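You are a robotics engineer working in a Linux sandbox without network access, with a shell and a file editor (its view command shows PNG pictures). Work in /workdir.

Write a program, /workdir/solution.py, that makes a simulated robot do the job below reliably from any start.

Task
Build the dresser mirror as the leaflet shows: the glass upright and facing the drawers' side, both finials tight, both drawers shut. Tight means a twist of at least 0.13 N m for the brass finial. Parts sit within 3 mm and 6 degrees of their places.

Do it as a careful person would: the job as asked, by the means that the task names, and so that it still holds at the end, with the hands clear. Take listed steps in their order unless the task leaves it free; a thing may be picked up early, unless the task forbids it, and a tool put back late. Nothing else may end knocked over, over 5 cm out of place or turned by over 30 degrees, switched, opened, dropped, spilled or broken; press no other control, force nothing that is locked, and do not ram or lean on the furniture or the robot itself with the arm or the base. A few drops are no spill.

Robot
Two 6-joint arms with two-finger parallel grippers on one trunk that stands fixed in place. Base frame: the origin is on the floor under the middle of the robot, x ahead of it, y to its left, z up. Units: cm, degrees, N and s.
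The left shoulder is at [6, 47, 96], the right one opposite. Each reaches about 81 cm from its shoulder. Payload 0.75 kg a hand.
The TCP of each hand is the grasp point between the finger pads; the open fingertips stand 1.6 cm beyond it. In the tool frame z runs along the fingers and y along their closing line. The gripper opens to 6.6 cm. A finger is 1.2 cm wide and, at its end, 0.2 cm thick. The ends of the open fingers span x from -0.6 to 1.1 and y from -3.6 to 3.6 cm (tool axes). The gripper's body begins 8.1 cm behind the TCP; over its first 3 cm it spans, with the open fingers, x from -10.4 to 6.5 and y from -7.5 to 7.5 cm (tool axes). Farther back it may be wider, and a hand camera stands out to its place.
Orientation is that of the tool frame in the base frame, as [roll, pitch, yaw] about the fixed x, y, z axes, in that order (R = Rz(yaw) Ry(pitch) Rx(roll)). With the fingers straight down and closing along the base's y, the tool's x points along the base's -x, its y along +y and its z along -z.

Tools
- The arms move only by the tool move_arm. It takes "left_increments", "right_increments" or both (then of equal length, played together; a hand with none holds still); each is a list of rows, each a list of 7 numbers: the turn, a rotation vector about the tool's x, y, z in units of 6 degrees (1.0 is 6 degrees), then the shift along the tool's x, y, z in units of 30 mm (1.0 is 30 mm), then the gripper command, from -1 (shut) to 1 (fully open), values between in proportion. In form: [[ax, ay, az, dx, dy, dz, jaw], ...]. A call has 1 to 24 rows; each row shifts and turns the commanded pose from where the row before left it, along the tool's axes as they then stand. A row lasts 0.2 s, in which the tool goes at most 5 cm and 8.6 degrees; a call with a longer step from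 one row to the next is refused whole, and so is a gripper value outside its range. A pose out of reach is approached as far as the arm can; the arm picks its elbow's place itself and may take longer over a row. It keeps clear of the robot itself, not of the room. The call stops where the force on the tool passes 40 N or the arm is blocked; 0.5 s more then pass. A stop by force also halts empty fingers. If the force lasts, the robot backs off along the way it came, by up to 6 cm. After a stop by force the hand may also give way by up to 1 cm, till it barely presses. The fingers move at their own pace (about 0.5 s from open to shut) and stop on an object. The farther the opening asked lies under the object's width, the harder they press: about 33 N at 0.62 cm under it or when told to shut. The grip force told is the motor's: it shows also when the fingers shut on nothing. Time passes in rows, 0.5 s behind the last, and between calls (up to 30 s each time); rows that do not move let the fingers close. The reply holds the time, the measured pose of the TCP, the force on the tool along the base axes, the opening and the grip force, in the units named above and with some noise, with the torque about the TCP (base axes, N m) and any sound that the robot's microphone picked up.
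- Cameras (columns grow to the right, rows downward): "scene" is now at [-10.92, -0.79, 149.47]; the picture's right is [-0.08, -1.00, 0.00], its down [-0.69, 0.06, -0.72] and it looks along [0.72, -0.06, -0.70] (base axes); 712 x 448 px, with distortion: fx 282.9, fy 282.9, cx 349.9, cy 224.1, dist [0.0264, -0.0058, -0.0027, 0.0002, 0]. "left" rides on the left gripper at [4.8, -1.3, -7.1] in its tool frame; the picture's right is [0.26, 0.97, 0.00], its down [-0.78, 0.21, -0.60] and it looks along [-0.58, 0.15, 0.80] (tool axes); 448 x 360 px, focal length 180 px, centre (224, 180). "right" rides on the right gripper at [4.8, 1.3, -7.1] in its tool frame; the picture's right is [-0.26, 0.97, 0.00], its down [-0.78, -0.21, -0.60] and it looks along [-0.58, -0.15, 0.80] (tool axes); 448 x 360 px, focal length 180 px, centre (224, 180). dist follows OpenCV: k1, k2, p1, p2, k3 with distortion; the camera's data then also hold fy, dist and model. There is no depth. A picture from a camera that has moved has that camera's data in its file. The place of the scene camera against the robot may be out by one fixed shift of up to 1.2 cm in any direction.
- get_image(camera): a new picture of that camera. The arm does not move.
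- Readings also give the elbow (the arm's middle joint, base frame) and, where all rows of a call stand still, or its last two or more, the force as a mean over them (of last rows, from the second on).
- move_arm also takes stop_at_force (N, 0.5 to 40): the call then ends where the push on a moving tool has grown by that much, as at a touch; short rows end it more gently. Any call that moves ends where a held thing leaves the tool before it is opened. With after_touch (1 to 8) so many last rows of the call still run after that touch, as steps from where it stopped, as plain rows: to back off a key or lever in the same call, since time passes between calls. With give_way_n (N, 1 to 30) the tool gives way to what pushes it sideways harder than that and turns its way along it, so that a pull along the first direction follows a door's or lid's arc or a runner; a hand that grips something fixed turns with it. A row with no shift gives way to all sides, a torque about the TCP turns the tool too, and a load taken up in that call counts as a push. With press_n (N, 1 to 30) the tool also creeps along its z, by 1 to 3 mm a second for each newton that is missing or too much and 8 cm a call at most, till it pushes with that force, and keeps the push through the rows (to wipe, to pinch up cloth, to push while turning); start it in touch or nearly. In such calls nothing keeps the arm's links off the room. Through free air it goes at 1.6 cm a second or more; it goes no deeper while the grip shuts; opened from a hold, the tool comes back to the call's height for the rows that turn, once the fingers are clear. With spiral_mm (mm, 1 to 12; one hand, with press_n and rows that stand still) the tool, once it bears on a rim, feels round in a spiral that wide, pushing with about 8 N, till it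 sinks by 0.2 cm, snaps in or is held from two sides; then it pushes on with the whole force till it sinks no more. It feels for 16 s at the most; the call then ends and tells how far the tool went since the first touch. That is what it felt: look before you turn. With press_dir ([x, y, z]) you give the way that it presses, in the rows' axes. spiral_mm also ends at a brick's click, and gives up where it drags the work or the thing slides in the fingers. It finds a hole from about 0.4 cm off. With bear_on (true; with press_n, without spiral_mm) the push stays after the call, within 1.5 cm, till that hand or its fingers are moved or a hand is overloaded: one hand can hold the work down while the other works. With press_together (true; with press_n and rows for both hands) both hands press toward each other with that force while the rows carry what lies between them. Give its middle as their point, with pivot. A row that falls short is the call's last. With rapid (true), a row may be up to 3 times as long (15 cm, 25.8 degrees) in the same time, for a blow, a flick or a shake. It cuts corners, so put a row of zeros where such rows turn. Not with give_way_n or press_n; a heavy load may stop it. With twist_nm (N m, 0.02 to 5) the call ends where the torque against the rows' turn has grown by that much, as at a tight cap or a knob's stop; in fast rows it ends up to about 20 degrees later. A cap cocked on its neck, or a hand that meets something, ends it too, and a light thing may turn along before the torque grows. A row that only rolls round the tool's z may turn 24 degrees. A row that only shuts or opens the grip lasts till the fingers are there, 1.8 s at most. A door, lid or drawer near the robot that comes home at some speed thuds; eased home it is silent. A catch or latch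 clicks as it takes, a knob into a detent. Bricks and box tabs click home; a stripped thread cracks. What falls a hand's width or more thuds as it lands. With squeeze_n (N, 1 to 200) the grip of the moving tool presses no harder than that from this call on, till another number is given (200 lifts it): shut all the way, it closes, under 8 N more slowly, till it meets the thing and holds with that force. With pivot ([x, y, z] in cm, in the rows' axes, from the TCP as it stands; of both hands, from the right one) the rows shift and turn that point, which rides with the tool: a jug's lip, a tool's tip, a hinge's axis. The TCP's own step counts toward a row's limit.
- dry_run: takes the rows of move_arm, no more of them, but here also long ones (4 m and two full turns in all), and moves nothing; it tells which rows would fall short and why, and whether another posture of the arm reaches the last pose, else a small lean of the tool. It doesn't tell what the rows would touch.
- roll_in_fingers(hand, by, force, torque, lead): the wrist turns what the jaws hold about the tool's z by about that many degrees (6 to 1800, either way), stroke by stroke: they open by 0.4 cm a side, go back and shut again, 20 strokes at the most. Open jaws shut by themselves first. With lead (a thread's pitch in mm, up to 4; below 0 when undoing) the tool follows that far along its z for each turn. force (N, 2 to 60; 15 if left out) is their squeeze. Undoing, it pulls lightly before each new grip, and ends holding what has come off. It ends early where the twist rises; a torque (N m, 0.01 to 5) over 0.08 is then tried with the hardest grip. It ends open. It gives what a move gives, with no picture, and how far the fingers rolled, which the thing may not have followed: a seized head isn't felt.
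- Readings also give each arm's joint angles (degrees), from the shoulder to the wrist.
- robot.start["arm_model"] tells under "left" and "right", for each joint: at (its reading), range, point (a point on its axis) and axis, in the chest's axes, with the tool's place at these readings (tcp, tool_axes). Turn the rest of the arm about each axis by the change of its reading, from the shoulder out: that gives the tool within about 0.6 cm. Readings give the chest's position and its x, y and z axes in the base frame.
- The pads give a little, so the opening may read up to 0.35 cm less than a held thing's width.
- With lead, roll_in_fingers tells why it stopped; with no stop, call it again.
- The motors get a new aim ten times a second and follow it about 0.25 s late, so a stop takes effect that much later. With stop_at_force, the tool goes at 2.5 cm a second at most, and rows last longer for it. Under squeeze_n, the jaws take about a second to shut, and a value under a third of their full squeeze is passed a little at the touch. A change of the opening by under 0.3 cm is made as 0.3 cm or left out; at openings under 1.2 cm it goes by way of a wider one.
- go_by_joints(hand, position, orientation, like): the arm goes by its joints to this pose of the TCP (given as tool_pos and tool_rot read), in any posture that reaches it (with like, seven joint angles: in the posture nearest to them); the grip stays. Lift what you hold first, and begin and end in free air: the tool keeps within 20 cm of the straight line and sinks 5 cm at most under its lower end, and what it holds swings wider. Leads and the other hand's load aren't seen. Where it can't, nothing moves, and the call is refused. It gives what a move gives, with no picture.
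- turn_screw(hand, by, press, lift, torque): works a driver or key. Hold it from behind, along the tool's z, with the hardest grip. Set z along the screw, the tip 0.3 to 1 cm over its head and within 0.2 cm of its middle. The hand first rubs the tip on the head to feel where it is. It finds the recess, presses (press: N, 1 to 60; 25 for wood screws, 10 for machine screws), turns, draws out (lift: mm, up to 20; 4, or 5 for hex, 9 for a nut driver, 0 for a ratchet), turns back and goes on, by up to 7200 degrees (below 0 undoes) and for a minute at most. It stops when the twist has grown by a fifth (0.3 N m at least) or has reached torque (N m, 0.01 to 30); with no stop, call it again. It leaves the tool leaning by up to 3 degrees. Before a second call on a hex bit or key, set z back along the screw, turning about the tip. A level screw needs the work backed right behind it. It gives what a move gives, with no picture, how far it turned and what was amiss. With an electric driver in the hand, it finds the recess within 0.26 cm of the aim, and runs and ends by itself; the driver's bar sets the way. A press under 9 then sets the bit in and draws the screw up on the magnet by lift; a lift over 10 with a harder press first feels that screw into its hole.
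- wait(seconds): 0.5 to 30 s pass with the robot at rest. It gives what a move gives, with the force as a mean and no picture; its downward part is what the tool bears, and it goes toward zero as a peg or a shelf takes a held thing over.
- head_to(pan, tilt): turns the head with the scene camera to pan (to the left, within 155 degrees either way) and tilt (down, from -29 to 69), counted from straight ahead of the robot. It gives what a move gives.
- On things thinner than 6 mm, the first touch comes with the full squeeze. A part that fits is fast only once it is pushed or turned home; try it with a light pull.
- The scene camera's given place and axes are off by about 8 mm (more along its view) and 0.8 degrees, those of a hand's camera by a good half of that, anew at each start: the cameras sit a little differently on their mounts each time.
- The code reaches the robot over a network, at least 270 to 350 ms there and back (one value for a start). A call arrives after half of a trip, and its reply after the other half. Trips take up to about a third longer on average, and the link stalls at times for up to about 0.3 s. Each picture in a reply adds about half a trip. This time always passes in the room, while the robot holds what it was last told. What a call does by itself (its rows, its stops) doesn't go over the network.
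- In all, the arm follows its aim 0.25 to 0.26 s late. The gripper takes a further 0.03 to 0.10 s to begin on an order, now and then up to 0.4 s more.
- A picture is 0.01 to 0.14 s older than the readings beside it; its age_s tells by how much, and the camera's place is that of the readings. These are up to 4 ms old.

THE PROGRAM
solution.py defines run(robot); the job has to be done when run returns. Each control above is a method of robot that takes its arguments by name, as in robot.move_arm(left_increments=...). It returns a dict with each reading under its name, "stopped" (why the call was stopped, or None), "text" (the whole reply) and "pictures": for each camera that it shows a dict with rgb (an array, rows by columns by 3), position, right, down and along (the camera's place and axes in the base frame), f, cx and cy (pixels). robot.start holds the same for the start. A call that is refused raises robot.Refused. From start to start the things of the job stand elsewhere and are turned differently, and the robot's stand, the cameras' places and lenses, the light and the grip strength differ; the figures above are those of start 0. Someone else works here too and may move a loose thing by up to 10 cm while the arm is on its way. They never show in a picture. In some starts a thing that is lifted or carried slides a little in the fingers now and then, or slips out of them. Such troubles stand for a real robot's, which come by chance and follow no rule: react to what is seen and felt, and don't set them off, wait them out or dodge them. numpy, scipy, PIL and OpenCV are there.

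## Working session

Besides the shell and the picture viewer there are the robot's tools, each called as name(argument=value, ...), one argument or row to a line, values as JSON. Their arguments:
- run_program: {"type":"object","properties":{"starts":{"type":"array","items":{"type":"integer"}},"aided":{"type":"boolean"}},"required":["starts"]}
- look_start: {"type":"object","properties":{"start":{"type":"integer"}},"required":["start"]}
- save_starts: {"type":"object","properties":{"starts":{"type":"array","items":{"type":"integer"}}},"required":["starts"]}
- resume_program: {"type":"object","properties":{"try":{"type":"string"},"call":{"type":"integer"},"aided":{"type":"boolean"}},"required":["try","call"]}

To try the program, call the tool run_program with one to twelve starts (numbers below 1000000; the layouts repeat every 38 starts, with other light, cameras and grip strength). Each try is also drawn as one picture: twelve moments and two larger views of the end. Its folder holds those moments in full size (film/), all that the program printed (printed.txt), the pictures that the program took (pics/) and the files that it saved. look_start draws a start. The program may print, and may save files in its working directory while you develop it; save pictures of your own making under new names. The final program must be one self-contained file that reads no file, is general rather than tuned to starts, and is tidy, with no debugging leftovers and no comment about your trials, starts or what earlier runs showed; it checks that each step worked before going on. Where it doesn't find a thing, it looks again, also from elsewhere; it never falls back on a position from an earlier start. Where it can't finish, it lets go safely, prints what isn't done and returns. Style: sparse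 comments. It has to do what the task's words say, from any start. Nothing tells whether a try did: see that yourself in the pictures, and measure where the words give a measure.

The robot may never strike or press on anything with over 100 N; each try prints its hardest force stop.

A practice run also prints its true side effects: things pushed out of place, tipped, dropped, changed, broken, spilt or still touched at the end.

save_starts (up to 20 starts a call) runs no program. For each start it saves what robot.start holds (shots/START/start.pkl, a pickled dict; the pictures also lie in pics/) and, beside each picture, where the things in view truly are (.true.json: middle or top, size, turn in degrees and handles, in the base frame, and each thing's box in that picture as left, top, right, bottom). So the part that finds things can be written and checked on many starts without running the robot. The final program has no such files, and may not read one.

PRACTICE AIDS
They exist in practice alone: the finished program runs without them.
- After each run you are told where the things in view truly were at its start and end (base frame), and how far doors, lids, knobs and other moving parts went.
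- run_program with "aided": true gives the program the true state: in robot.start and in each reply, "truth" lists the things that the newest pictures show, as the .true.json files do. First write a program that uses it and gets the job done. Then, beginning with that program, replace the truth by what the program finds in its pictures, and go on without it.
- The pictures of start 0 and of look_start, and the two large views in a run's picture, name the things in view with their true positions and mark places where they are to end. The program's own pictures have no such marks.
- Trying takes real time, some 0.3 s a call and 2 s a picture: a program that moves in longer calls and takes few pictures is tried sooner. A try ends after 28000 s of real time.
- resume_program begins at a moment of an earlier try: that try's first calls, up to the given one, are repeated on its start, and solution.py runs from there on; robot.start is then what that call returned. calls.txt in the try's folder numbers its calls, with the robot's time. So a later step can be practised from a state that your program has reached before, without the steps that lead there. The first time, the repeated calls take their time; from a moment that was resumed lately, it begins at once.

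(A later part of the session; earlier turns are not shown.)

```bash
cd /workdir/dev && ls && wc -l src/* && cat mk.sh res.sh ex10.py lg
```

```text
base0.py
cal.py
ed.py
ex1.py
ex10.py
ex11.py
ex12.py
ex13.py
ex2.py
ex3.py
ex4.py
ex5.py
ex6.py
ex7.py
ex8.py
ex9.py
fitdev.py
fpar.json
hooks.py
kin.py
lg
lib.py
mk.sh
mont.py
mounts.npy
off.py
par.json
par.py
res.sh
sheet.py
src
t3.py
t6.py
tries.py
trk.py
zoom.py
   129 src/a_geometry.py
    99 src/b_solids.py
    83 src/c_parts.py
    74 src/d_robot.py
   132 src/e_vision.py
   205 src/f_belief.py
   167 src/g_arm.py
   140 src/h_space.py
   172 src/i_world.py
   198 src/j_find.py
   150 src/k_grasp.py
   284 src/m_skills.py
    86 src/n_plinth.py
   431 src/p_build.py
  2350 total
#!/bin/sh
cd /workdir/dev; cat src/*.py hooks.py "$@" > ../solution.py; python3 -m py_compile ../solution.py && echo built; date
#!/bin/sh
# res.sh run n ex.py : build with that checkpoint embedded
cd /workdir/dev
python3 - "$1" "$2" > /tmp/state.py <<'P'
import sys,base64,zlib
b=open(f'/workdir/runs/{sys.argv[1]}/ck{int(sys.argv[2]):04d}.pkl','rb').read()
print("import base64,zlib\nSTATE=pickle.loads(zlib.decompress(base64.b64decode(%r)))"%base64.b64encode(zlib.compress(b)))
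P
cat src/*.py hooks.py /tmp/state.py "$3" > ../solution.py; python3 -m py_compile ../solution.py && echo built; date
_run,_Builder=run,Builder
_print,_said=print,set()
def print(*t,**k):
    if k or t not in _said: _print(*t,**k)
    if not k: _said.add(t)
def run(robot):
    def job(w):
        global Builder
        Builder=lambda r:w
        _run(robot)
    guarded(robot,job)
#!/bin/sh
# lg run first last [exclude-regex]
awk -F'[][]' -v a=$2 -v b=$3 '$2>=a && $2<=b' /workdir/runs/$1/log.txt | grep -v "${4:- look \|  mv \|CHECKPOINT}" | cut -c1-${5:-200}
```

```bash
cd /workdir/dev && cat src/a_geometry.py src/b_solids.py src/c_parts.py src/d_robot.py
```

```text
"""Builds the dresser mirror: uprights, mirror, crest rail, finials, drawers.

Parts are found by fitting solid models to the edges in the pictures. One Kalman filter holds the
parts' poses together with the errors of the arms and cameras. Units: cm, N, radians.
"""
import collections
import contextlib
import itertools
import math

import cv2
import numpy as np
from scipy import ndimage
from scipy.sparse import csgraph
from scipy.spatial.transform import Rotation

DEG = math.pi / 180
X, Y, Z = np.eye(3)


# ---------------------------------------------------------------- geometry

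def norm(v):
    return float(np.linalg.norm(v))


def unit(v):
    return np.asarray(v, float) / norm(v)


def rot(v):
    return cv2.Rodrigues(np.asarray(v, float))[0]


def rotvec(R):
    return Rotation.from_matrix(R).as_rotvec()


def pose(R=None, p=(0, 0, 0)):
    T = np.eye(4)
    if R is not None:
        T[:3, :3] = R
    T[:3, 3] = p
    return T


def shift(x=0.0, y=0.0, z=0.0):
    return pose(None, (x, y, z))


def turn(axis, angle):
    return pose(rot(np.asarray(axis, float) * angle))


def inv(T):
    out = np.zeros(T.shape)
    out[..., :3, :3] = np.swapaxes(T[..., :3, :3], -1, -2)
    out[..., :3, 3:] = -out[..., :3, :3] @ T[..., :3, 3:]
    out[..., 3, 3] = 1
    return out


def apply(T, points):
    """One point or an array of points under one pose or an array of poses."""
    points = np.asarray(points, float)
    offset = T[..., :3, 3] if points.ndim == 1 else T[..., None, :3, 3]
    return points @ np.swapaxes(T[..., :3, :3], -1, -2) + offset


def frame(z, x):
    """Rotation with the given z axis and its x axis as near to x as can be."""
    z = unit(z)
    x = unit(np.asarray(x, float) - z * np.dot(x, z))
    return np.column_stack([x, np.cross(z, x), z])


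def nudged(T, d):
    """T shifted by d[:3] and turned about its own origin by d[3:], both along the outer axes."""
    return pose(rot(d[3:]) @ T[:3, :3], T[:3, 3] + d[:3])


def gap(A, B):
    """The nudge that takes A to B."""
    return np.concatenate([B[:3, 3] - A[:3, 3], rotvec(B[:3, :3] @ A[:3, :3].T)])


def blend(A, B, t):
    return nudged(A, gap(A, B) * t)


def angle_between(a, b):
    return math.acos(np.clip(np.dot(unit(a), unit(b)), -1, 1))


def heading(v):
    return math.atan2(v[1], v[0])


def wrap(a):
    return (a + math.pi) % (2 * math.pi) - math.pi


def skew(v):
    return np.array([[0, -v[2], v[1]], [v[2], 0, -v[0]], [-v[1], v[0], 0]])


def adjoint(T):
    """Maps a small shift and turn along T's own axes to a twist about the base's origin."""
    R = T[:3, :3]
    return np.block([[R, skew(T[:3, 3]) @ R], [np.zeros((3, 3)), R]])


def spins(axis, angles):
    """Poses that turn about axis number 0, 1 or 2 by each of the angles."""
    angles = np.asarray(angles, float)
    T = np.tile(np.eye(4), angles.shape + (1, 1))
    i, j = (axis + 1) % 3, (axis + 2) % 3
    T[..., i, i] = T[..., j, j] = np.cos(angles)
    T[..., j, i] = np.sin(angles)
    T[..., i, j] = -T[..., j, i]
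    return T


def shifts(points):
    T = np.tile(np.eye(4), np.shape(points)[:-1] + (1, 1))
    T[..., :3, 3] = points
    return T




# ---------------------------------------------------------------- solid models

NOTHING, WOOD, PALE, BRASS, BOARD, TABLE, HOLE, GLASS, ROBOT = range(9)


class Solid:
    """Convex body between two matching rings of corners."""

    def __init__(self, a, b, material):
        a, b = np.asarray(a, float), np.asarray(b, float)
        n = len(a)
        self.material = material
        self.corners = np.vstack([a, b])
        self.centre = self.corners.mean(0)
        self.radius = np.linalg.norm(self.corners - self.centre, axis=1).max()
        a2, b2 = np.roll(a, -1, 0), np.roll(b, -1, 0)
        normals = np.vstack([np.cross(a2 - b, b2 - a), np.cross(a, a2).sum(0), np.cross(b, b2).sum(0)])
        normals /= np.linalg.norm(normals, axis=1, keepdims=True)
        anchors = np.vstack([(a + a2 + b + b2) / 4, a[:1], b[:1]])
        self.normals = normals * np.sign(((anchors - self.centre) * normals).sum(1))[:, None]
        self.offsets = (self.normals * anchors).sum(1)
        self.edges = [e for i in range(n) for e in
                      ((a[i], b[i], i, (i - 1) % n), (a[i], a2[i], i, n), (b[i], b2[i], i, n + 1))]


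def box(x0, x1, y0, y1, z0, z1, material, taper=0.0):
    def ring(z, d):
        return [(x0 + d, y0 + d, z), (x1 - d, y0 + d, z), (x1 - d, y1 - d, z), (x0 + d, y1 - d, z)]
    return [Solid(ring(z0, 0), ring(z1, taper), material)]


def lathe(profile, material, at=np.eye(4), sides=16):
    t = np.arange(sides) * 2 * math.pi / sides
    rings = [apply(at, np.column_stack([r * np.cos(t), r * np.sin(t), np.full(sides, z)])) for z, r in profile]
    return [Solid(a, b, material) for a, b in zip(rings, rings[1:])]


def arch(half, thick, base, side, top, material):
    """Board standing in the xz plane whose top is a circular arc."""
    rise = top - side
    r = (half * half + rise * rise) / (2 * rise)
    outline = [(x, top - r + math.sqrt(r * r - x * x)) for x in np.linspace(-half, half, 11)]
    outline += [(half, base), (-half, base)]
    return [Solid(*[[(x, y, z) for x, z in outline] for y in (-thick / 2, thick / 2)], material)]


class Shape:
    """Solids with points strung along their edges."""

    def __init__(self, solids, spacing=0.2):
        self.solids = solids
        self.corners = np.vstack([s.corners for s in solids])
        self.low, self.high = self.corners.min(0), self.corners.max(0)
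        rows = []
        for s in solids:
            for p, q, f, g in s.edges:
                n = max(1, round(norm(q - p) / spacing + 0.013))
                t = (np.arange(n)[:, None] + 0.5) / n
                rest = np.concatenate([unit(q - p), s.normals[f], s.normals[g]])
                rows.append(np.hstack([p + t * (q - p), np.tile(rest, (n, 1))]))
        self.points, self.tangents, self.face_a, self.face_b = np.split(np.vstack(rows), 4, axis=1)
        self.sharp = (self.face_a * self.face_b).sum(1) < 0.8

    def outline(self, eye):
        """Indices of the points on creases or on the silhouette, as seen from eye."""
        a = ((eye - self.points) * self.face_a).sum(1) > 0
        b = ((eye - self.points) * self.face_b).sum(1) > 0
        return np.flatnonzero((a != b) | (a & self.sharp))

    def depth_inside(self, points):
        """How far each point lies inside the shape; negative outside."""
        return np.max([(s.offsets - points @ s.normals.T).min(1) for s in self.solids], axis=0)


def cast(items, eye, rays):
    """Distance, material, normal and item number of what each unit ray from eye meets first."""
    n = len(rays)
    depth, material, normal, owner = np.full(n, 1e4), np.zeros(n, int), np.zeros((n, 3)), np.full(n, -1)
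    for k, (shape, T) in enumerate(items):
        o, d = apply(inv(T), eye), rays @ T[:3, :3]
        for s in shape.solids:
            c = s.centre - o
            reach = c @ c - s.radius ** 2
            i = np.flatnonzero(d @ c > math.sqrt(reach)) if reach > 0 else np.arange(n)
            if not len(i):
                continue
            slope = d[i] @ s.normals.T
            slope[slope == 0] = 1e-12
            t = (s.offsets - s.normals @ o) / slope
            entering = np.where(slope < 0, t, -1e9)
            face = entering.argmax(1)
            near = entering[np.arange(len(i)), face]
            hit = (near > 0) & (near < np.where(slope > 0, t, 1e9).min(1)) & (near < depth[i])
            i = i[hit]
            depth[i], material[i], owner[i] = near[hit], s.material, k
            normal[i] = s.normals[face[hit]] @ T[:3, :3].T
    return depth, material, normal, owner
# ---------------------------------------------------------------- the kit

PLINTH_TOP, UPRIGHT_LENGTH, TENON, STUD, RAIL_BASE = 5.8, 16.5, 2.0, 2.4, 1.1
MORTISE_X, MORTISE_Y, GROOVE_END, PIN_Z = 8.8, 1.2, 8.72, 7.38
DRAWER_X, DRAWER_Z, DRAWER_LENGTH, PLINTH_FRONT = 3.5, 1.4, 8.58, -5.2
FINIAL_BELT, PITCH, BOARD_THICKNESS = 2.1, 0.1, 0.9
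BLOCKS = (25.03, 11.5)
BOTH = (-1, 1)


def plinth_solids():
    solids = box(-11.2, 11.2, -5.2, 5.2, 0.16, PLINTH_TOP, WOOD)
    for s in BOTH:
        x = s * MORTISE_X
        solids += box(x - 0.73, x + 0.73, MORTISE_Y - 0.73, MORTISE_Y + 0.73, 5.79, 5.805, HOLE)
        solids += box(s * 0.52, s * 6.48, -5.205, -5.19, 1.35, 4.77, HOLE)
    return solids


def upright_solids():
    """Origin at the tenon's shoulder, groove toward +x."""
    solids = box(-1.1, 1.1, -1, 1, 0, GROOVE_END, WOOD) + box(-1.1, 0.52, -1, 1, GROOVE_END, UPRIGHT_LENGTH, WOOD)
    for s in BOTH:
        solids += box(0.52, 1.1, s * 0.42, s, GROOVE_END, UPRIGHT_LENGTH, WOOD)
    solids += box(-0.73, 0.73, -0.73, 0.73, 0, -TENON, PALE, taper=0.05)
    return solids + lathe([(UPRIGHT_LENGTH, 0.26), (UPRIGHT_LENGTH + STUD, 0.26)], BRASS, sides=12)


def mirror_solids():
    """Origin at the middle of the lower edge, glass toward -y."""
    solids = arch(6.02, 1.28, 11.95, 13.04, 14.2, WOOD) + box(-6.02, 6.02, -0.65, 0.65, 0.1, 1.26, WOOD)
    solids += box(-6.02, 6.02, -0.1, 0, 1.26, 11.95, GLASS) + box(-6.02, 6.02, 0, 0.1, 1.26, 11.95, GLASS)
    for s in BOTH:
        solids += box(s * 6.02, s * 7.19, -0.7, 0.7, 0, 13.18, WOOD)
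        solids += lathe([(7.19, 0.26), (8.2, 0.26)], BRASS, shift(z=PIN_Z) @ turn(Y, s * 90 * DEG), 12)
    return solids


def rail_solids():
    solids = box(-10.4, 10.4, -1.2, 1.2, 0, RAIL_BASE, WOOD) + arch(4.91, 1.16, 1.05, RAIL_BASE, 3.6, WOOD)
    for s in BOTH:
        solids += lathe([(-0.005, 0.38), (RAIL_BASE + 0.005, 0.38)], HOLE, shift(s * MORTISE_X), 12)
    return solids


def drawer_solids():
    """Origin at the bottom behind the front panel, box toward +y; the back is bevelled."""
    half, height, back = 2.885, 3.13, DRAWER_LENGTH - 0.2
    solids = box(-3.15, 3.15, -0.63, 0, 0, 3.5, WOOD) + box(-half, half, 0, back, 0, 0.39, PALE)
    solids += box(-half, half, back - 0.38, back, 0.39, height, PALE)
    for s in BOTH:
        solids += box(s * (half - 0.4), s * half, 0, back - 0.38, 0.39, height, PALE)
    solids.append(Solid(*[[(d - half, y, d), (half - d, y, d), (half - d, y, height - d), (d - half, y, height - d)]
                          for y, d in ((back, 0), (DRAWER_LENGTH, 0.2))], PALE))
    knob = [(0, 0.25), (0.45, 0.25), (1.05, 0.6), (1.48, 0.52)]
    return solids + lathe(knob, BRASS, shift(0, -0.6, 1.73) @ turn(X, 90 * DEG), 12)


def finial_solids():
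    """Origin in the middle of the foot."""
    body = [(0, 0.9), (0.35, 0.9), (0.7, 0.6), (1.55, 1.2), (2.65, 1.2), (3.0, 0.75), (3.25, 0.25), (3.5, 0.35),
            (3.7, 0.12)]
    return lathe(body, BRASS, sides=20) + lathe([(-0.005, 0.28), (0.01, 0.28)], HOLE, sides=12)


def board_solids():
    """Origin in the middle of the top, x along it to the robot's right."""
    solids = box(-37, 37, -16, 16, -BOARD_THICKNESS, 0, BOARD)
    for x in (-29, -19):
        solids += box(x - 0.5, x + 0.5, -13, -3, 0, 0.8, PALE)
    for s, t in itertools.product(BOTH, BOTH):
        x = BLOCKS[0] + 5 * s
        solids += box(x - 0.8, x + 0.8, BLOCKS[1] + 0.75 * t, BLOCKS[1] + 1.96 * t, 0, 1.6, PALE)
    for x in (27, 33):
        solids += lathe([(0, 0.27), (1.0, 0.27)], PALE, shift(x, -9), 12)
    return solids


SHAPES = {"plinth": Shape(plinth_solids()), "upright": Shape(upright_solids()), "mirror": Shape(mirror_solids()),
          "rail": Shape(rail_solids()), "drawer": Shape(drawer_solids()), "finial": Shape(finial_solids(), 0.1),
          "board": Shape(board_solids(), 0.3)}


# ---------------------------------------------------------------- the robot's build

SIDES = {"left": 1, "right": -1}
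LOWER = np.radians([-175, -104, 2, -175, -105, -175])
UPPER = np.radians([175, 70, 178, 175, 126, 175])
SHOULDER, ELBOW, FOREARM, HAND = np.array([6.0, 47.0, 96.0]), np.array([5.955, 0, 30.0]), 30.0, 19.975
FLANGE = pose(rot(Y * 90 * DEG), (HAND, 0, 0))
FULL_OPENING = 6.6


def links(side, q):
    """Frames behind the six joints and the tool's frame, for one or many sets of joint angles."""
    q = np.moveaxis(np.asarray(q, float), -1, 0)
    steps = [shift(*SHOULDER * (1, side, 1)) @ spins(2, -side * q[0]), spins(1, q[1]),
             shift(*ELBOW) @ spins(1, q[2] - 90 * DEG), shift(FOREARM) @ spins(0, -side * q[3]),
             spins(1, q[4]), spins(0, -side * q[5]), FLANGE]
    return list(itertools.accumulate(steps, np.matmul))


def forward(side, q):
    return links(side, q)[-1]


def inverse(side, T):
    """Joint angles with the wrist bent forward, for one or many tool poses; NaN where out of reach."""
    w = T[..., :3, 3] - HAND * T[..., :3, 2] - SHOULDER * (1, side, 1)
    yaw, out, up = np.arctan2(w[..., 1], w[..., 0]), np.hypot(w[..., 0], w[..., 1]), w[..., 2]
    upper, span = norm(ELBOW), np.hypot(out, up)
    cosine = (upper ** 2 + span ** 2 - FOREARM ** 2) / (2 * upper * span)
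    lean = np.arctan2(out, up) - np.arccos(np.clip(cosine, -1, 1))
    slope = np.arctan2(out - upper * np.sin(lean), up - upper * np.cos(lean))
    shoulder = lean - math.atan2(ELBOW[0], ELBOW[2])
    M = inv(spins(2, yaw) @ spins(1, slope - 90 * DEG)) @ T @ inv(FLANGE)
    q = np.stack([-side * yaw, shoulder, slope - shoulder, -side * np.arctan2(M[..., 1, 0], -M[..., 2, 0]),
                  np.arccos(np.clip(M[..., 0, 0], -1, 1)), -side * np.arctan2(M[..., 0, 1], M[..., 0, 2])], axis=-1)
    return np.where((cosine < 1)[..., None], q, np.nan)


def screws(side, q):
    """Twist of the tool about the base's origin for each joint, as columns."""
    frames = links(side, q)
    axes = np.array([sign * T[:3, k] for T, k, sign in zip(frames, (2, 1, 1, 0, 1, 0), (-side, 1, 1, -side, 1, -side))])
    return np.hstack([np.cross([T[:3, 3] for T in frames[:6]], axes), axes]).T


def posture_change(a, b):
    return np.abs(a - b) @ (1, 1, 1, 1, 1, 0.05)


def camera_mount(side):
    return pose(frame([-0.5765, 0.153 * side, 0.803], [0.256 * side, 0.9665, 0]), (4.84, -1.22 * side, -7.14))


def finger_shape(s):
    """The finger on side s of the tool's y, with the jaws shut."""
    tip = [(0.15, -0.11 * s, 1.94), (0.81, -0.11 * s, 1.65), (0.81, 0.01 * s, 1.65), (0.15, 0.01 * s, 1.94)]
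    root = [(-1.82, 0.43 * s, -3.5), (1.83, 0.43 * s, -3.5), (1.83, 2.34 * s, -3.5), (-1.82, 2.34 * s, -3.5)]
    return Shape([Solid(tip, root, ROBOT)])


def knuckle_shape(s):
    side_view = [(-1.9, -3.2), (1.8, -3.2), (2.4, -4.4), (2.5, -5.2), (2.2, -8.1), (-2.4, -8.1), (-2.4, -5.4)]
    return Shape([Solid(*[[(x, s * y, z) for x, z in side_view] for y in (0.35, 2.7)], ROBOT)], 10)


FINGERS = {s: finger_shape(s) for s in BOTH}
KNUCKLES = {s: knuckle_shape(s) for s in BOTH}
HAND_BOXES = [(-2.7, 2.7, -7.5, 7.5, -11.1, -8.1), (2.7, 6.5, -3.2, 3.2, -10.5, -6.2),
              (-11.5, -2.7, -2.3, 2.3, -15, -9.0), (-2.7, 2.7, -2.7, 2.7, -22, -11.1)]
FOREARM_BOX, UPPER_ARM_BOX = (-32, 2, -3.5, 3.5, -3.5, 3.5), (-3, 8, -4, 4, -3, 33)
HAND_SHAPE = Shape([s for b in HAND_BOXES for s in box(*b, ROBOT)], 10)
FOREARM_SHAPE = Shape(box(*FOREARM_BOX, ROBOT), 10)
```

```bash
cd /workdir/dev && cat src/e_vision.py src/f_belief.py src/g_arm.py
```

```text
# ---------------------------------------------------------------- pictures

DIRECTIONS = 12
GREY, RED, BUFF, YELLOW, ANY = range(5)
HUE = np.array([ANY, RED, BUFF, YELLOW, GREY, BUFF, RED, ANY, GREY])


def soft_step(x):
    return 0.5 + 0.5 * np.tanh(x)


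class Picture:
    def __init__(self, data):
        self.rgb, self.f = data["rgb"], data["f"]
        self.centre = np.array([data["cx"], data["cy"]]) - 0.5
        self.told = pose(frame(data["along"], data["right"]), data["position"])
        self.height, self.width = self.rgb.shape[:2]
        if "dist" in data:
            lens, ideal = [np.array([[self.f, 0, self.centre[0]], [0, fy, self.centre[1]], [0, 0, 1]])
                           for fy in (data["fy"], self.f)]
            maps = cv2.initUndistortRectifyMap(lens, data["dist"], None, ideal, (self.width, self.height), cv2.CV_32F)
            self.rgb = cv2.remap(self.rgb, *maps, cv2.INTER_CUBIC, borderMode=cv2.BORDER_REPLICATE)
        self.smooth = cv2.GaussianBlur(self.rgb.astype(np.float32), (0, 0), 0.6)
        self.edge_maps, self.hues = self.oriented_edges(), None

    def sort_colours(self, white):
        """How likely each pixel is grey, red, buff or yellow, given the colour of the grey board."""
        L = np.log(cv2.GaussianBlur(self.smooth, (0, 0), 0.5) / np.float32(white) + 0.04)
        a, b = L[..., 0] - L[..., 1], L[..., 1] - L[..., 2]
        angle = np.arctan2(a, b) / DEG
        red, yellow = soft_step((angle - 43) / 4), soft_step((24.5 - angle) / 3)
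        vivid = soft_step((a + b - 0.32 + 0.1 * red) / 0.08)
        self.hues = np.array([1 - vivid, vivid * red, vivid * (1 - red - yellow), vivid * yellow, 0 * a])

    def contrast(self, uv, inward, hue):
        """How much more of the hue lies just inside each edge point than just outside."""
        return self.hues[(hue, *self.pixels(uv + 1.6 * inward))] - self.hues[(hue, *self.pixels(uv - 1.6 * inward))]

    def evidence(self, uv, direction, inward, hue):
        return self.edge_maps[(direction, *self.pixels(uv))] + 0.4 * self.contrast(uv, inward, hue)

    def oriented_edges(self):
        """For each direction, how clearly an edge with that normal passes each pixel, from 0 to 1."""
        gx, gy = [cv2.Sobel(self.smooth, cv2.CV_32F, *d, scale=1 / 8) for d in ((1, 0), (0, 1))]
        level = (cv2.blur(self.smooth.mean(2), (5, 5)) + 30) ** 2
        xx, xy, yy = [cv2.GaussianBlur((a * b).sum(2), (0, 0), 0.8) / level for a, b in ((gx, gx), (gx, gy), (gy, gy))]
        maps = []
        for k in range(DIRECTIONS):
            c, s = math.cos(k * math.pi / DIRECTIONS), math.sin(k * math.pi / DIRECTIONS)
            across = c * c * xx + 2 * c * s * xy + s * s * yy
            v = np.maximum(across - 4 * (xx + yy - across), 0)
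            maps.append(cv2.GaussianBlur(v / (v + 0.08 ** 2), (0, 0), 1.0))
        return np.array(maps)

    def project(self, camera, points):
        local = apply(inv(camera), points)
        return local[..., :2] / np.maximum(local[..., 2:], 0.5) * self.f + self.centre

    def rays(self, camera, uv):
        d = np.column_stack([(uv - self.centre) / self.f, np.ones(len(uv))])
        return d / np.linalg.norm(d, axis=1, keepdims=True) @ camera[:3, :3].T

    def contains(self, uv, margin=4):
        return ((uv > margin) & (uv < (self.width - 1 - margin, self.height - 1 - margin))).all(-1)

    def pixels(self, uv):
        """Row and column indices."""
        return (np.clip(uv[..., 1] + 0.5, 0, self.height - 1).astype(int),
                np.clip(uv[..., 0] + 0.5, 0, self.width - 1).astype(int))

    def pixel_jacobian(self, camera, points):
        """How each point's pixel moves with a twist of the point: points x 2 x 6."""
        local = apply(inv(camera), points)
        depth = local[:, 2, None, None]
        g = self.f / depth * np.concatenate([np.tile(np.eye(2), (len(local), 1, 1)), -local[:, :2, None] / depth], 2)
        g = g @ camera[:3, :3].T
        return np.concatenate([g, np.cross(points[:, None], g)], 2)

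    def nearest_edge(self, uv, normal, hue, spread):
        """Offset along each inward normal to the likeliest edge in the picture, and its weight from 0 to 1."""
        reach = math.ceil(2.5 * spread) + 1
        steps = np.arange(-reach, reach + 0.1, 0.5)
        line = uv[:, None] + steps[:, None] * normal[:, None]
        tangent = normal[:, None, ::-1] * (1, -1)
        colours = np.mean([cv2.remap(self.smooth, (line + a * tangent).astype(np.float32), None, cv2.INTER_LINEAR,
                                     borderMode=cv2.BORDER_REPLICATE) for a in (-1.2, 0, 1.2)], axis=0)
        level = ndimage.uniform_filter1d(colours.mean(2), 9, axis=1)[:, 1:-1] + 30
        slope = np.linalg.norm(colours[:, 2:] - colours[:, :-2], axis=2) / level
        before, here, after, steps = slope[:, :-2], slope[:, 1:-1], slope[:, 2:], steps[2:-2]
        weight = ((here >= before) & (here > after)) * here ** 2 / (here ** 2 + 0.1 ** 2)
        contrast = self.contrast(line[:, 2:-2], normal[:, None], hue[:, None])
        weight = weight * np.exp(-0.5 * (steps / spread) ** 2) * np.clip(0.5 + contrast, 0, 1)
        best = np.arange(len(uv)), weight.argmax(1)
        fraction = (before - after)[best] / np.minimum((before - 2 * here + after)[best], -1e-6)
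        return steps[best[1]] + 0.25 * np.clip(fraction, -1, 1), weight[best]


class Outline:
    """The visible edge points of item number k among the placed shapes."""

    def __init__(self, picture, camera, items, k):
        shape, T = items[k]
        eye = camera[:3, 3]
        i = shape.outline(apply(inv(T), eye))
        points = apply(T, shape.points[i])
        uv = picture.project(camera, points)
        tangent = picture.project(camera, points + 0.02 * shape.tangents[i] @ T[:3, :3].T) - uv
        tangent /= np.linalg.norm(tangent, axis=1, keepdims=True) + 1e-9
        ok = picture.contains(uv) & ((points - eye) @ camera[:3, 2] > 1)
        i, uv, distance = i[ok], uv[ok], np.linalg.norm(points[ok] - eye, axis=1)
        normal = tangent[ok, ::-1] * (-1, 1)
        rays = picture.rays(camera, np.vstack([uv + a * normal for a in (-0.4, 0.4, -3, 3)]))
        depth, material, facing, owner = [a.reshape(4, len(i), *a.shape[1:]) for a in cast(items, eye, rays)]
        slack = 0.08 + 2.5 * distance / picture.f + 0.3 * ~shape.sharp[i]
        inner = (owner[:2] == k) & (np.abs(depth[:2] - distance) < slack)
        own = inner.any(0) & (depth[:2].min(0) > distance - slack)
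        silhouette = material[0] != material[1]
        if shape.solids[0].material == ROBOT:
            ok = own & silhouette
        else:
            crease = ((facing[0] * facing[1]).sum(1) < 0.75) | (np.abs(depth[0] - depth[1]) > 2 * slack)
            ok = own & (silhouette | crease) & (material != ROBOT).all(0)
        direction = np.round(np.arctan2(normal[:, 1], normal[:, 0]) / math.pi * DIRECTIONS).astype(int) % DIRECTIONS
        cell = np.column_stack([np.floor(uv / 2), direction // 3])
        ok = np.flatnonzero(ok)[np.unique(cell[ok], axis=0, return_index=True)[1]]
        self.points, self.direction = shape.points[i[ok]], direction[ok]
        self.normal = np.where(inner[1, ok, None], normal[ok], -normal[ok])
        self.clearness = np.where(silhouette[ok], 1, 0.3)
        hues = HUE[material[:2, ok]]
        self.hue = np.where(hues[0] == hues[1], ANY, np.where(inner[1, ok], hues[1], hues[0]))


# ---------------------------------------------------------------- what is known, and how well

def spread6(cm, degrees):
    return np.concatenate([np.broadcast_to(cm, 3), np.broadcast_to(degrees, 3) * DEG])


class Belief:
    """Joint covariance of the nodes, which keep their own means."""

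    def __init__(self):
        self.P, self.nodes, self.rng = np.zeros((0, 0)), [], np.random.default_rng(0)

    def enrol(self, node, sd):
        n = len(self.P)
        self.P = np.pad(self.P, (0, len(sd)))
        self.P[n:, n:] = np.diag(np.square(sd))
        self.nodes.append(node)
        return slice(n, n + len(sd))

    def save(self):
        return self.P.copy(), [(node.parent, node.mean) for node in self.nodes]

    def restore(self, saved, step=None):
        self.P = saved[0].copy()
        for node, (parent, mean) in zip(self.nodes, saved[1]):
            node.parent, node.mean = parent, mean
            if step is not None:
                node.nudge(step[node.slot])

    def remap(self, slot, rows, noise=0):
        """The errors in slot become rows times all errors, plus new noise."""
        F = np.eye(len(self.P))
        F[slot] = rows
        self.P = F @ self.P @ F.T
        self.P[slot, slot] += noise

    def select(self, slot):
        return np.eye(len(self.P))[slot]


class Frame:
    """An uncertain pose on a parent, or in the base frame."""

    def __init__(self, belief, parent, mean, sd):
        self.belief, self.parent, self.mean = belief, parent, mean
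        self.slot = belief.enrol(self, sd)

    def pose(self):
        return self.parent.pose() @ self.mean if self.parent else self.mean

    def jacobian(self):
        own = adjoint(self.pose()) @ self.belief.select(self.slot)
        return own + self.parent.jacobian() if self.parent else own

    def nudge(self, d):
        self.mean = self.mean @ pose(rot(d[3:]), d[:3])

    def attach(self, parent):
        T = self.pose()
        self.belief.remap(self.slot, adjoint(inv(T)) @ (self.jacobian() - parent.jacobian()))
        self.parent, self.mean = parent, inv(parent.pose()) @ T

    def turn_over(self, T):
        """Takes T, a pose in which the thing looks the same, for its pose."""
        step = inv(self.pose()) @ T
        self.belief.remap(self.slot, adjoint(inv(step)) @ self.belief.select(self.slot))
        self.mean = self.mean @ step

    def loosen(self, sd, axes=np.eye(4), keep=np.ones(6)):
        """Adds doubt along axes given in the frame itself; where keep is 0 the old doubt is dropped."""
        A = adjoint(axes)
        rows = A @ np.diag(keep) @ adjoint(inv(axes)) @ self.belief.select(self.slot)
        self.belief.remap(self.slot, rows, A @ np.diag(np.square(sd)) @ A.T)

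    def reset(self, parent, mean, sd, axes=np.eye(4)):
        self.parent, self.mean = parent, mean
        self.loosen(sd, axes, np.zeros(6))


class Joints:
    """An arm's true tool pose: its readings plus lasting and passing errors of the joints."""

    LASTING = np.radians([1.3, 0.4, 0.6, 2.8, 1.0, 2.5])
    PASSING = np.radians([0.12, 0.12, 0.2, 0.25, 0.25, 0.25])

    def __init__(self, belief, side):
        self.belief, self.side, self.mean, self.parent, self.read = belief, side, np.zeros(12), None, None
        self.slot = belief.enrol(self, np.concatenate([self.LASTING, self.PASSING]))

    def error(self):
        return self.mean[:6] + self.mean[6:]

    def angles(self):
        return self.read + self.error()

    def pose(self):
        return forward(self.side, self.angles())

    def jacobian(self):
        return np.tile(screws(self.side, self.angles()), 2) @ self.belief.select(self.slot)

    def nudge(self, d):
        self.mean = self.mean + d

    def loosen(self, scale):
        self.belief.P[self.slot, self.slot] += np.diag(np.append(scale * self.LASTING, np.zeros(6)) ** 2)

    def take_reading(self, q):
        if self.read is not None:
            fade = math.exp(-posture_change(q, self.read) / (60 * DEG))
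            keep = np.repeat([1, fade], 6)
            noise = np.concatenate([np.zeros(6), self.PASSING ** 2 * (1 - fade ** 2)])
            self.belief.remap(self.slot, keep[:, None] * self.belief.select(self.slot), np.diag(noise))
            self.mean = self.mean * keep
        self.read = q


Support = collections.namedtuple("Support", "share amount merit")


class Fit:
    """Moves the belief to where the outlines of some frames lie on the edges of one picture."""

    def __init__(self, picture, camera, placed, frames):
        self.picture, self.camera, self.placed, self.belief = picture, camera, placed, camera.belief
        self.saved, self.frames, self.support = self.belief.save(), frames, {}
        self.step = np.zeros(len(self.belief.P))
        self.trace()
        if self.outlines and self.search():
            self.trace()
        for spread in (2.0, 1.3, 0.9):
            self.refine(spread)
        self.trace()
        for spread in (0.9, 0.7, 0.7):
            information = self.refine(spread)
        P = self.belief.P @ np.linalg.inv(np.eye(len(self.step)) + information @ self.belief.P)
        self.belief.P = (P + P.T) / 2

    def undo(self):
        self.belief.restore(self.saved)

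    def trace(self):
        frames, items = self.placed()
        C = self.camera.pose()
        found = {f: Outline(self.picture, C, items, frames.index(f)) for f in self.frames}
        self.outlines = {f: o for f, o in found.items() if len(o.points) >= 8}

    def linearise(self, f):
        C, points = self.camera.pose(), apply(f.pose(), self.outlines[f].points)
        return (points, self.picture.project(C, points), self.picture.pixel_jacobian(C, points),
                f.jacobian() - self.camera.jacobian())

    def search(self):
        """Random search along the directions in which the doubt moves the outlines by a pixel or more."""
        rng = self.belief.rng
        values, vectors = np.linalg.eigh(self.belief.P)
        root = vectors * np.sqrt(np.maximum(values, 0))
        shares = np.sqrt([len(o.points) for o in self.outlines.values()])
        columns = []
        for (f, o), share in zip(self.outlines.items(), shares / shares.sum()):
            _, uv, G, D = self.linearise(f)
            i = rng.permutation(len(uv))[:int(300 * share) + 1]
            columns.append((uv[i], G[i] @ D @ root, o.direction[i], o.normal[i], o.hue[i]))
        uv, A, *kind = [np.concatenate(c) for c in zip(*columns)]
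        squares, axes = np.linalg.eigh(np.tensordot(A, A, ((0, 1), (0, 1))) / len(uv))
        if squares[-1] < 1.2 ** 2:
            return False
        axes = axes.T[-8:][squares[-8:] > 0.4 ** 2]
        A = A @ axes.T

        def score(z):
            return self.picture.evidence(uv + np.tensordot(z, A, (1, 2)), *kind).mean(1) - 0.004 * (z ** 2).sum(1)

        z = 1.2 * rng.normal(size=(4000, len(axes)))
        for width in (0.4, 0.25, 0.15, 0.08, 0.04):
            z = z[np.argsort(-score(z))[:40]]
            z = np.vstack([z, np.repeat(z, 30, 0) + width * rng.normal(size=(1200, len(axes)))])
        self.step = root @ axes.T @ z[score(z).argmax()]
        self.belief.restore(self.saved, self.step)
        return True

    def refine(self, spread):
        n, C = len(self.step), self.camera.pose()
        information, pull, self.support = np.zeros((n, n)), np.zeros(n), {}
        for f, o in self.outlines.items():
            points, uv, G, D = self.linearise(f)
            J = np.column_stack([np.einsum("ni,nij->nj", o.normal, G), o.clearness == 1])
            offset, weight = self.picture.nearest_edge(uv, o.normal, o.hue, spread)
            self.support[f] = Support(np.average(weight > 0.1, weights=o.clearness), o.clearness.sum(),
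                                      (self.picture.evidence(uv, o.direction, o.normal, o.hue) - 0.3).sum())
            JW = J.T * weight / (1 + (1.5 * offset / spread) ** 2) / spread ** 2
            # The edges of one part share their errors, in pose and in thickness, so many points add little.
            middle = points.mean(0)
            pixel = norm(middle - C[:3, 3]) / self.picture.f
            shared, D = 0.3 * np.eye(7), np.vstack([D, np.zeros(n)])
            shared[:6, :6] = adjoint(pose(C[:3, :3], middle)) * spread6(pixel * np.array([0.2, 0.2, 0.7]), 0.15)
            damping = np.linalg.inv(np.eye(7) + JW @ J @ shared @ shared.T)
            information += D.T @ damping @ JW @ J @ D
            pull += D.T @ damping @ JW @ (offset + J @ D @ self.step)
        P = self.belief.P
        self.step = P @ np.linalg.solve(np.eye(n) + information @ P, pull)
        self.belief.restore(self.saved, self.step)
        return information


# ---------------------------------------------------------------- moving the arms

SAG = np.radians([0, 0.48, 0.3, 1.5, 0.8, 0])
FRICTION = np.radians([0.12, 0.32, 0.3, 0.13, 0.18, 0.1])
LOAD_FRICTION = np.radians([0, 0.28, 0, 0, 0, 0])


class Trouble(Exception):
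    """A step could not be planned or did not work."""


class Arm:
    """Steers one arm by true joint angles, making up for its sag and friction."""

    def __init__(self, world, name):
        self.world, self.name, self.side = world, name, SIDES[name]
        belief = world.belief
        self.joints = Joints(belief, self.side)
        self.camera = Frame(belief, self.joints, camera_mount(self.side), spread6(0.3, 0.45))
        self.fingers = {s: Frame(belief, self.joints, np.eye(4), spread6((0.001, 0.02, 0.001), 0.001)) for s in BOTH}
        self.aim, self.adrift, self.lead, self.trim = None, True, np.zeros(6), np.zeros((2, 6))
        self.jaw = self.opening = FULL_OPENING
        self.held = self.grasp = self.twist = None

    def take_reading(self, reply):
        R = Rotation.from_euler("xyz", reply[self.name + "_tool_rot"], degrees=True).as_matrix()
        coarse = np.radians(np.delete(reply[self.name + "_joint angles"], 2))
        fine = inverse(self.side, pose(R, reply[self.name + "_tool_pos"]))
        self.joints.take_reading(fine if np.abs(fine - coarse).max() < 1.5 * DEG else coarse)
        self.opening, self.twist = reply[self.name + "_grip_width"], np.dot(reply[self.name + "_moment"], R[:, 2])
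        for s, finger in self.fingers.items():
            finger.mean = shift(y=s * self.opening / 2)
        if self.aim is None:
            self.aim = self.joints.read

    def angles(self):
        return self.joints.angles()

    def pose(self):
        return self.joints.pose()

    def hull(self, q):
        """Boxes round the arm and what it holds, at one or many sets of joint angles."""
        groups = [arm_boxes(self.side, q, max(self.opening, self.jaw))]
        if self.held:
            groups.append(moved(forward(self.side, q) @ self.held.mean, self.held.boxes))
        return joined(groups)

    def yielding(self, q):
        """How far each joint sags under gravity, and how far it trails for friction."""
        frames, S = links(self.side, q), screws(self.side, q)
        load = np.zeros(6)
        for joints, mass, point in ((2, 0.5, frames[2][:3, 3]), (3, 0.5, frames[3][:3, 3]),
                                    (6, 1.0, apply(frames[6], (0, 0, -10)))):
            load[:joints] -= mass / 30 * (S[2] + np.cross(S[3:].T, point)[:, 2])[:joints]
        return SAG * load, FRICTION + LOAD_FRICTION * np.abs(load)

    def rows_to(self, aim):
        """Rows that take the command to these joint angles."""
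        step = inv(forward(self.side, self.aim)) @ forward(self.side, aim)
        turned = rotvec(step[:3, :3])
        if norm(turned) > 8.4 * DEG or norm(step[:3, 3]) > 4.9:
            return self.rows_to((self.aim + aim) / 2) + self.rows_to(aim)
        self.aim = aim
        return [self.row(turned, step[:3, 3])]

    def row(self, turned=np.zeros(3), shifted=np.zeros(3)):
        return [*(turned / (6 * DEG)).tolist(), *(shifted / 3).tolist(), 2 * self.jaw / FULL_OPENING - 1]

    def play(self, rows, **options):
        """Returns why the rows were stopped, if they were."""
        return self.world.call("move_arm", **{self.name + "_increments": rows}, **options)["stopped"]

    def anchor(self):
        """Makes the command known again, as the one that keeps the arm where it is."""
        self.aim = self.joints.read - self.yielding(self.joints.read)[0] + self.trim.mean(0)
        self.lead, self.adrift = np.zeros(6), False
        T = forward(self.side, self.aim)
        with contextlib.suppress(self.world.robot.Refused):
            self.world.call("go_by_joints", hand=self.name, position=T[:3, 3].tolist(),
                            orientation=Rotation.from_matrix(T[:3, :3]).as_euler("xyz", degrees=True).tolist(),
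                            like=np.insert(np.degrees(self.aim), 2, 0).tolist())

    def follow(self, path, keep_lead=False):
        """Plays true joint angles, one set a row."""
        if self.adrift:
            self.anchor()
        rows, turning_point = [], self.joints.read
        self.trim *= math.exp(-posture_change(path[-1], self.angles()) / (90 * DEG))
        for q in np.asarray(path) - self.joints.error():
            if not keep_lead:
                moves = (np.abs(q - turning_point) > 0.05 * DEG) | ((q - turning_point) * self.lead > 0)
                self.lead = np.where(moves, np.sign(q - turning_point), self.lead)
                turning_point = np.where(moves, q, turning_point)
            sag, friction = self.yielding(q)
            rows += self.rows_to(q - sag + self.lead * friction + np.where(self.lead > 0, *self.trim))
        rows += self.rows_to(self.aim)
        for i in range(0, len(rows), 24):
            stopped = self.play(rows[i:i + 24])
            if stopped:
                self.adrift = True
                raise Trouble(f"the {self.name} arm was {stopped.split(';')[0]}")

    def learn(self, target, gain):
        """Remembers some of how far the joints have missed target in free air."""
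        miss = np.clip(target - self.angles(), -DEG, DEG)
        self.trim += gain * miss * np.where(np.array([self.lead > 0, self.lead <= 0]), 1, 0.5)

    def approach(self, target, direction, stroke):
        """Comes at joint angles along a direction. Every joint is led in, so that its friction pulls a known way."""
        back = np.linalg.solve(screws(self.side, target), np.append(-stroke * direction, np.zeros(3)))
        lead_in = np.where(back < 0, -1, 1) * np.maximum(0.45 * DEG - np.abs(back) / 2, 0)
        t = np.array([1, 0.8, 0.6, 0.45, 0.3, 0.18, 0.08, 0])
        path = target + np.outer(t, back) + np.outer(np.maximum(2 * t - 1, 0), lead_in)
        self.follow(np.vstack([self.paced([self.angles(), path[0]], 1.5, 5), path]))

    def paced(self, corners, cm=4.2, degrees=7.5):
        """Rows along straight pieces in joint space, starting and ending gently."""
        q = np.vstack([np.linspace(a, b, 12, endpoint=False) for a, b in zip(corners, corners[1:])] + [corners[-1]])
        T = forward(self.side, q)
        turned = Rotation.from_matrix((inv(T[:-1]) @ T[1:])[:, :3, :3]).magnitude()
        cost = np.max([np.linalg.norm(np.diff(T[:, :3, 3], axis=0), axis=1) / cm, turned / (degrees * DEG),
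                       np.abs(np.diff(q, axis=0)).max(1) / (1.5 * degrees * DEG)], axis=0)
        way = np.concatenate([[0], np.cumsum(cost + 1e-9)])
        count = math.ceil(way[-1] + 2.5)
        speed = np.minimum(1, np.minimum(np.arange(1, count + 1) / 3, np.arange(count, 0, -1) / 4))
        marks = np.cumsum(speed) / speed.sum() * way[-1]
        return np.column_stack([np.interp(marks, way, column) for column in q.T])

    def line(self, goal, cm=1.0, degrees=5.0, start=None):
        """Rows of true joint angles along the straight way to a tool pose."""
        start = self.pose() if start is None else start
        d = gap(start, goal)
        count = math.ceil(max(norm(d[:3]) / cm, norm(d[3:]) / (degrees * DEG), 1))
        marks = [*(np.arange(1, count + 1) - 0.35) / count, 1]
        path = inverse(self.side, np.array([nudged(start, d * t) for t in marks]))
        if np.isnan(path).any() or np.abs(np.diff(np.vstack([inverse(self.side, start), path]), axis=0)).max() > 1:
            raise Trouble(f"the {self.name} arm cannot reach along its way")
        return path

    def holds(self):
        return self.held is not None and self.opening > max(0.12, self.grasp.width - 0.7)

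    def set_jaw(self, opening):
        self.jaw, self.adrift = float(np.clip(opening, 0, FULL_OPENING)), True
        self.play([self.row()] * 2)

    def screw(self, angle, step, torque):
        """Grips and rolls until the twist has grown by torque; returns the angle rolled and whether it has."""
        count, before = math.ceil(angle / step), self.angles()[5]
        self.jaw, self.adrift = 0.0, True
        stopped = self.play([self.row()] + [self.row(Z * angle / count)] * count, twist_nm=torque)
        say('  screw %.0f' % ((before - self.angles()[5]) * self.side / DEG), (stopped or '')[8:18], 'twist %.2f' % self.twist, self.opening, self.pose()[:3, 3])
        return (before - self.angles()[5]) * self.side, "torque" in stopped if stopped else -self.twist > torque + 0.04

    def bear_down(self, cm):
        """Presses along the fingers for a moment."""
        self.adrift = True
        self.play([self.row(shifted=Z * cm * share) for share in (0.4, 0.3, 0.3, 0, 0, -0.5)])

    def wind_back(self, angle, opening):
        """Opens, draws the fingers clear and rolls the empty hand."""
        count = math.ceil(abs(angle) / (23 * DEG) + 0.01)
        self.jaw, self.adrift = opening, True
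        self.play([self.row()] * 2 + [self.row(shifted=-0.9 * Z)] * 2 + [self.row(Z * angle / count)] * count)
```

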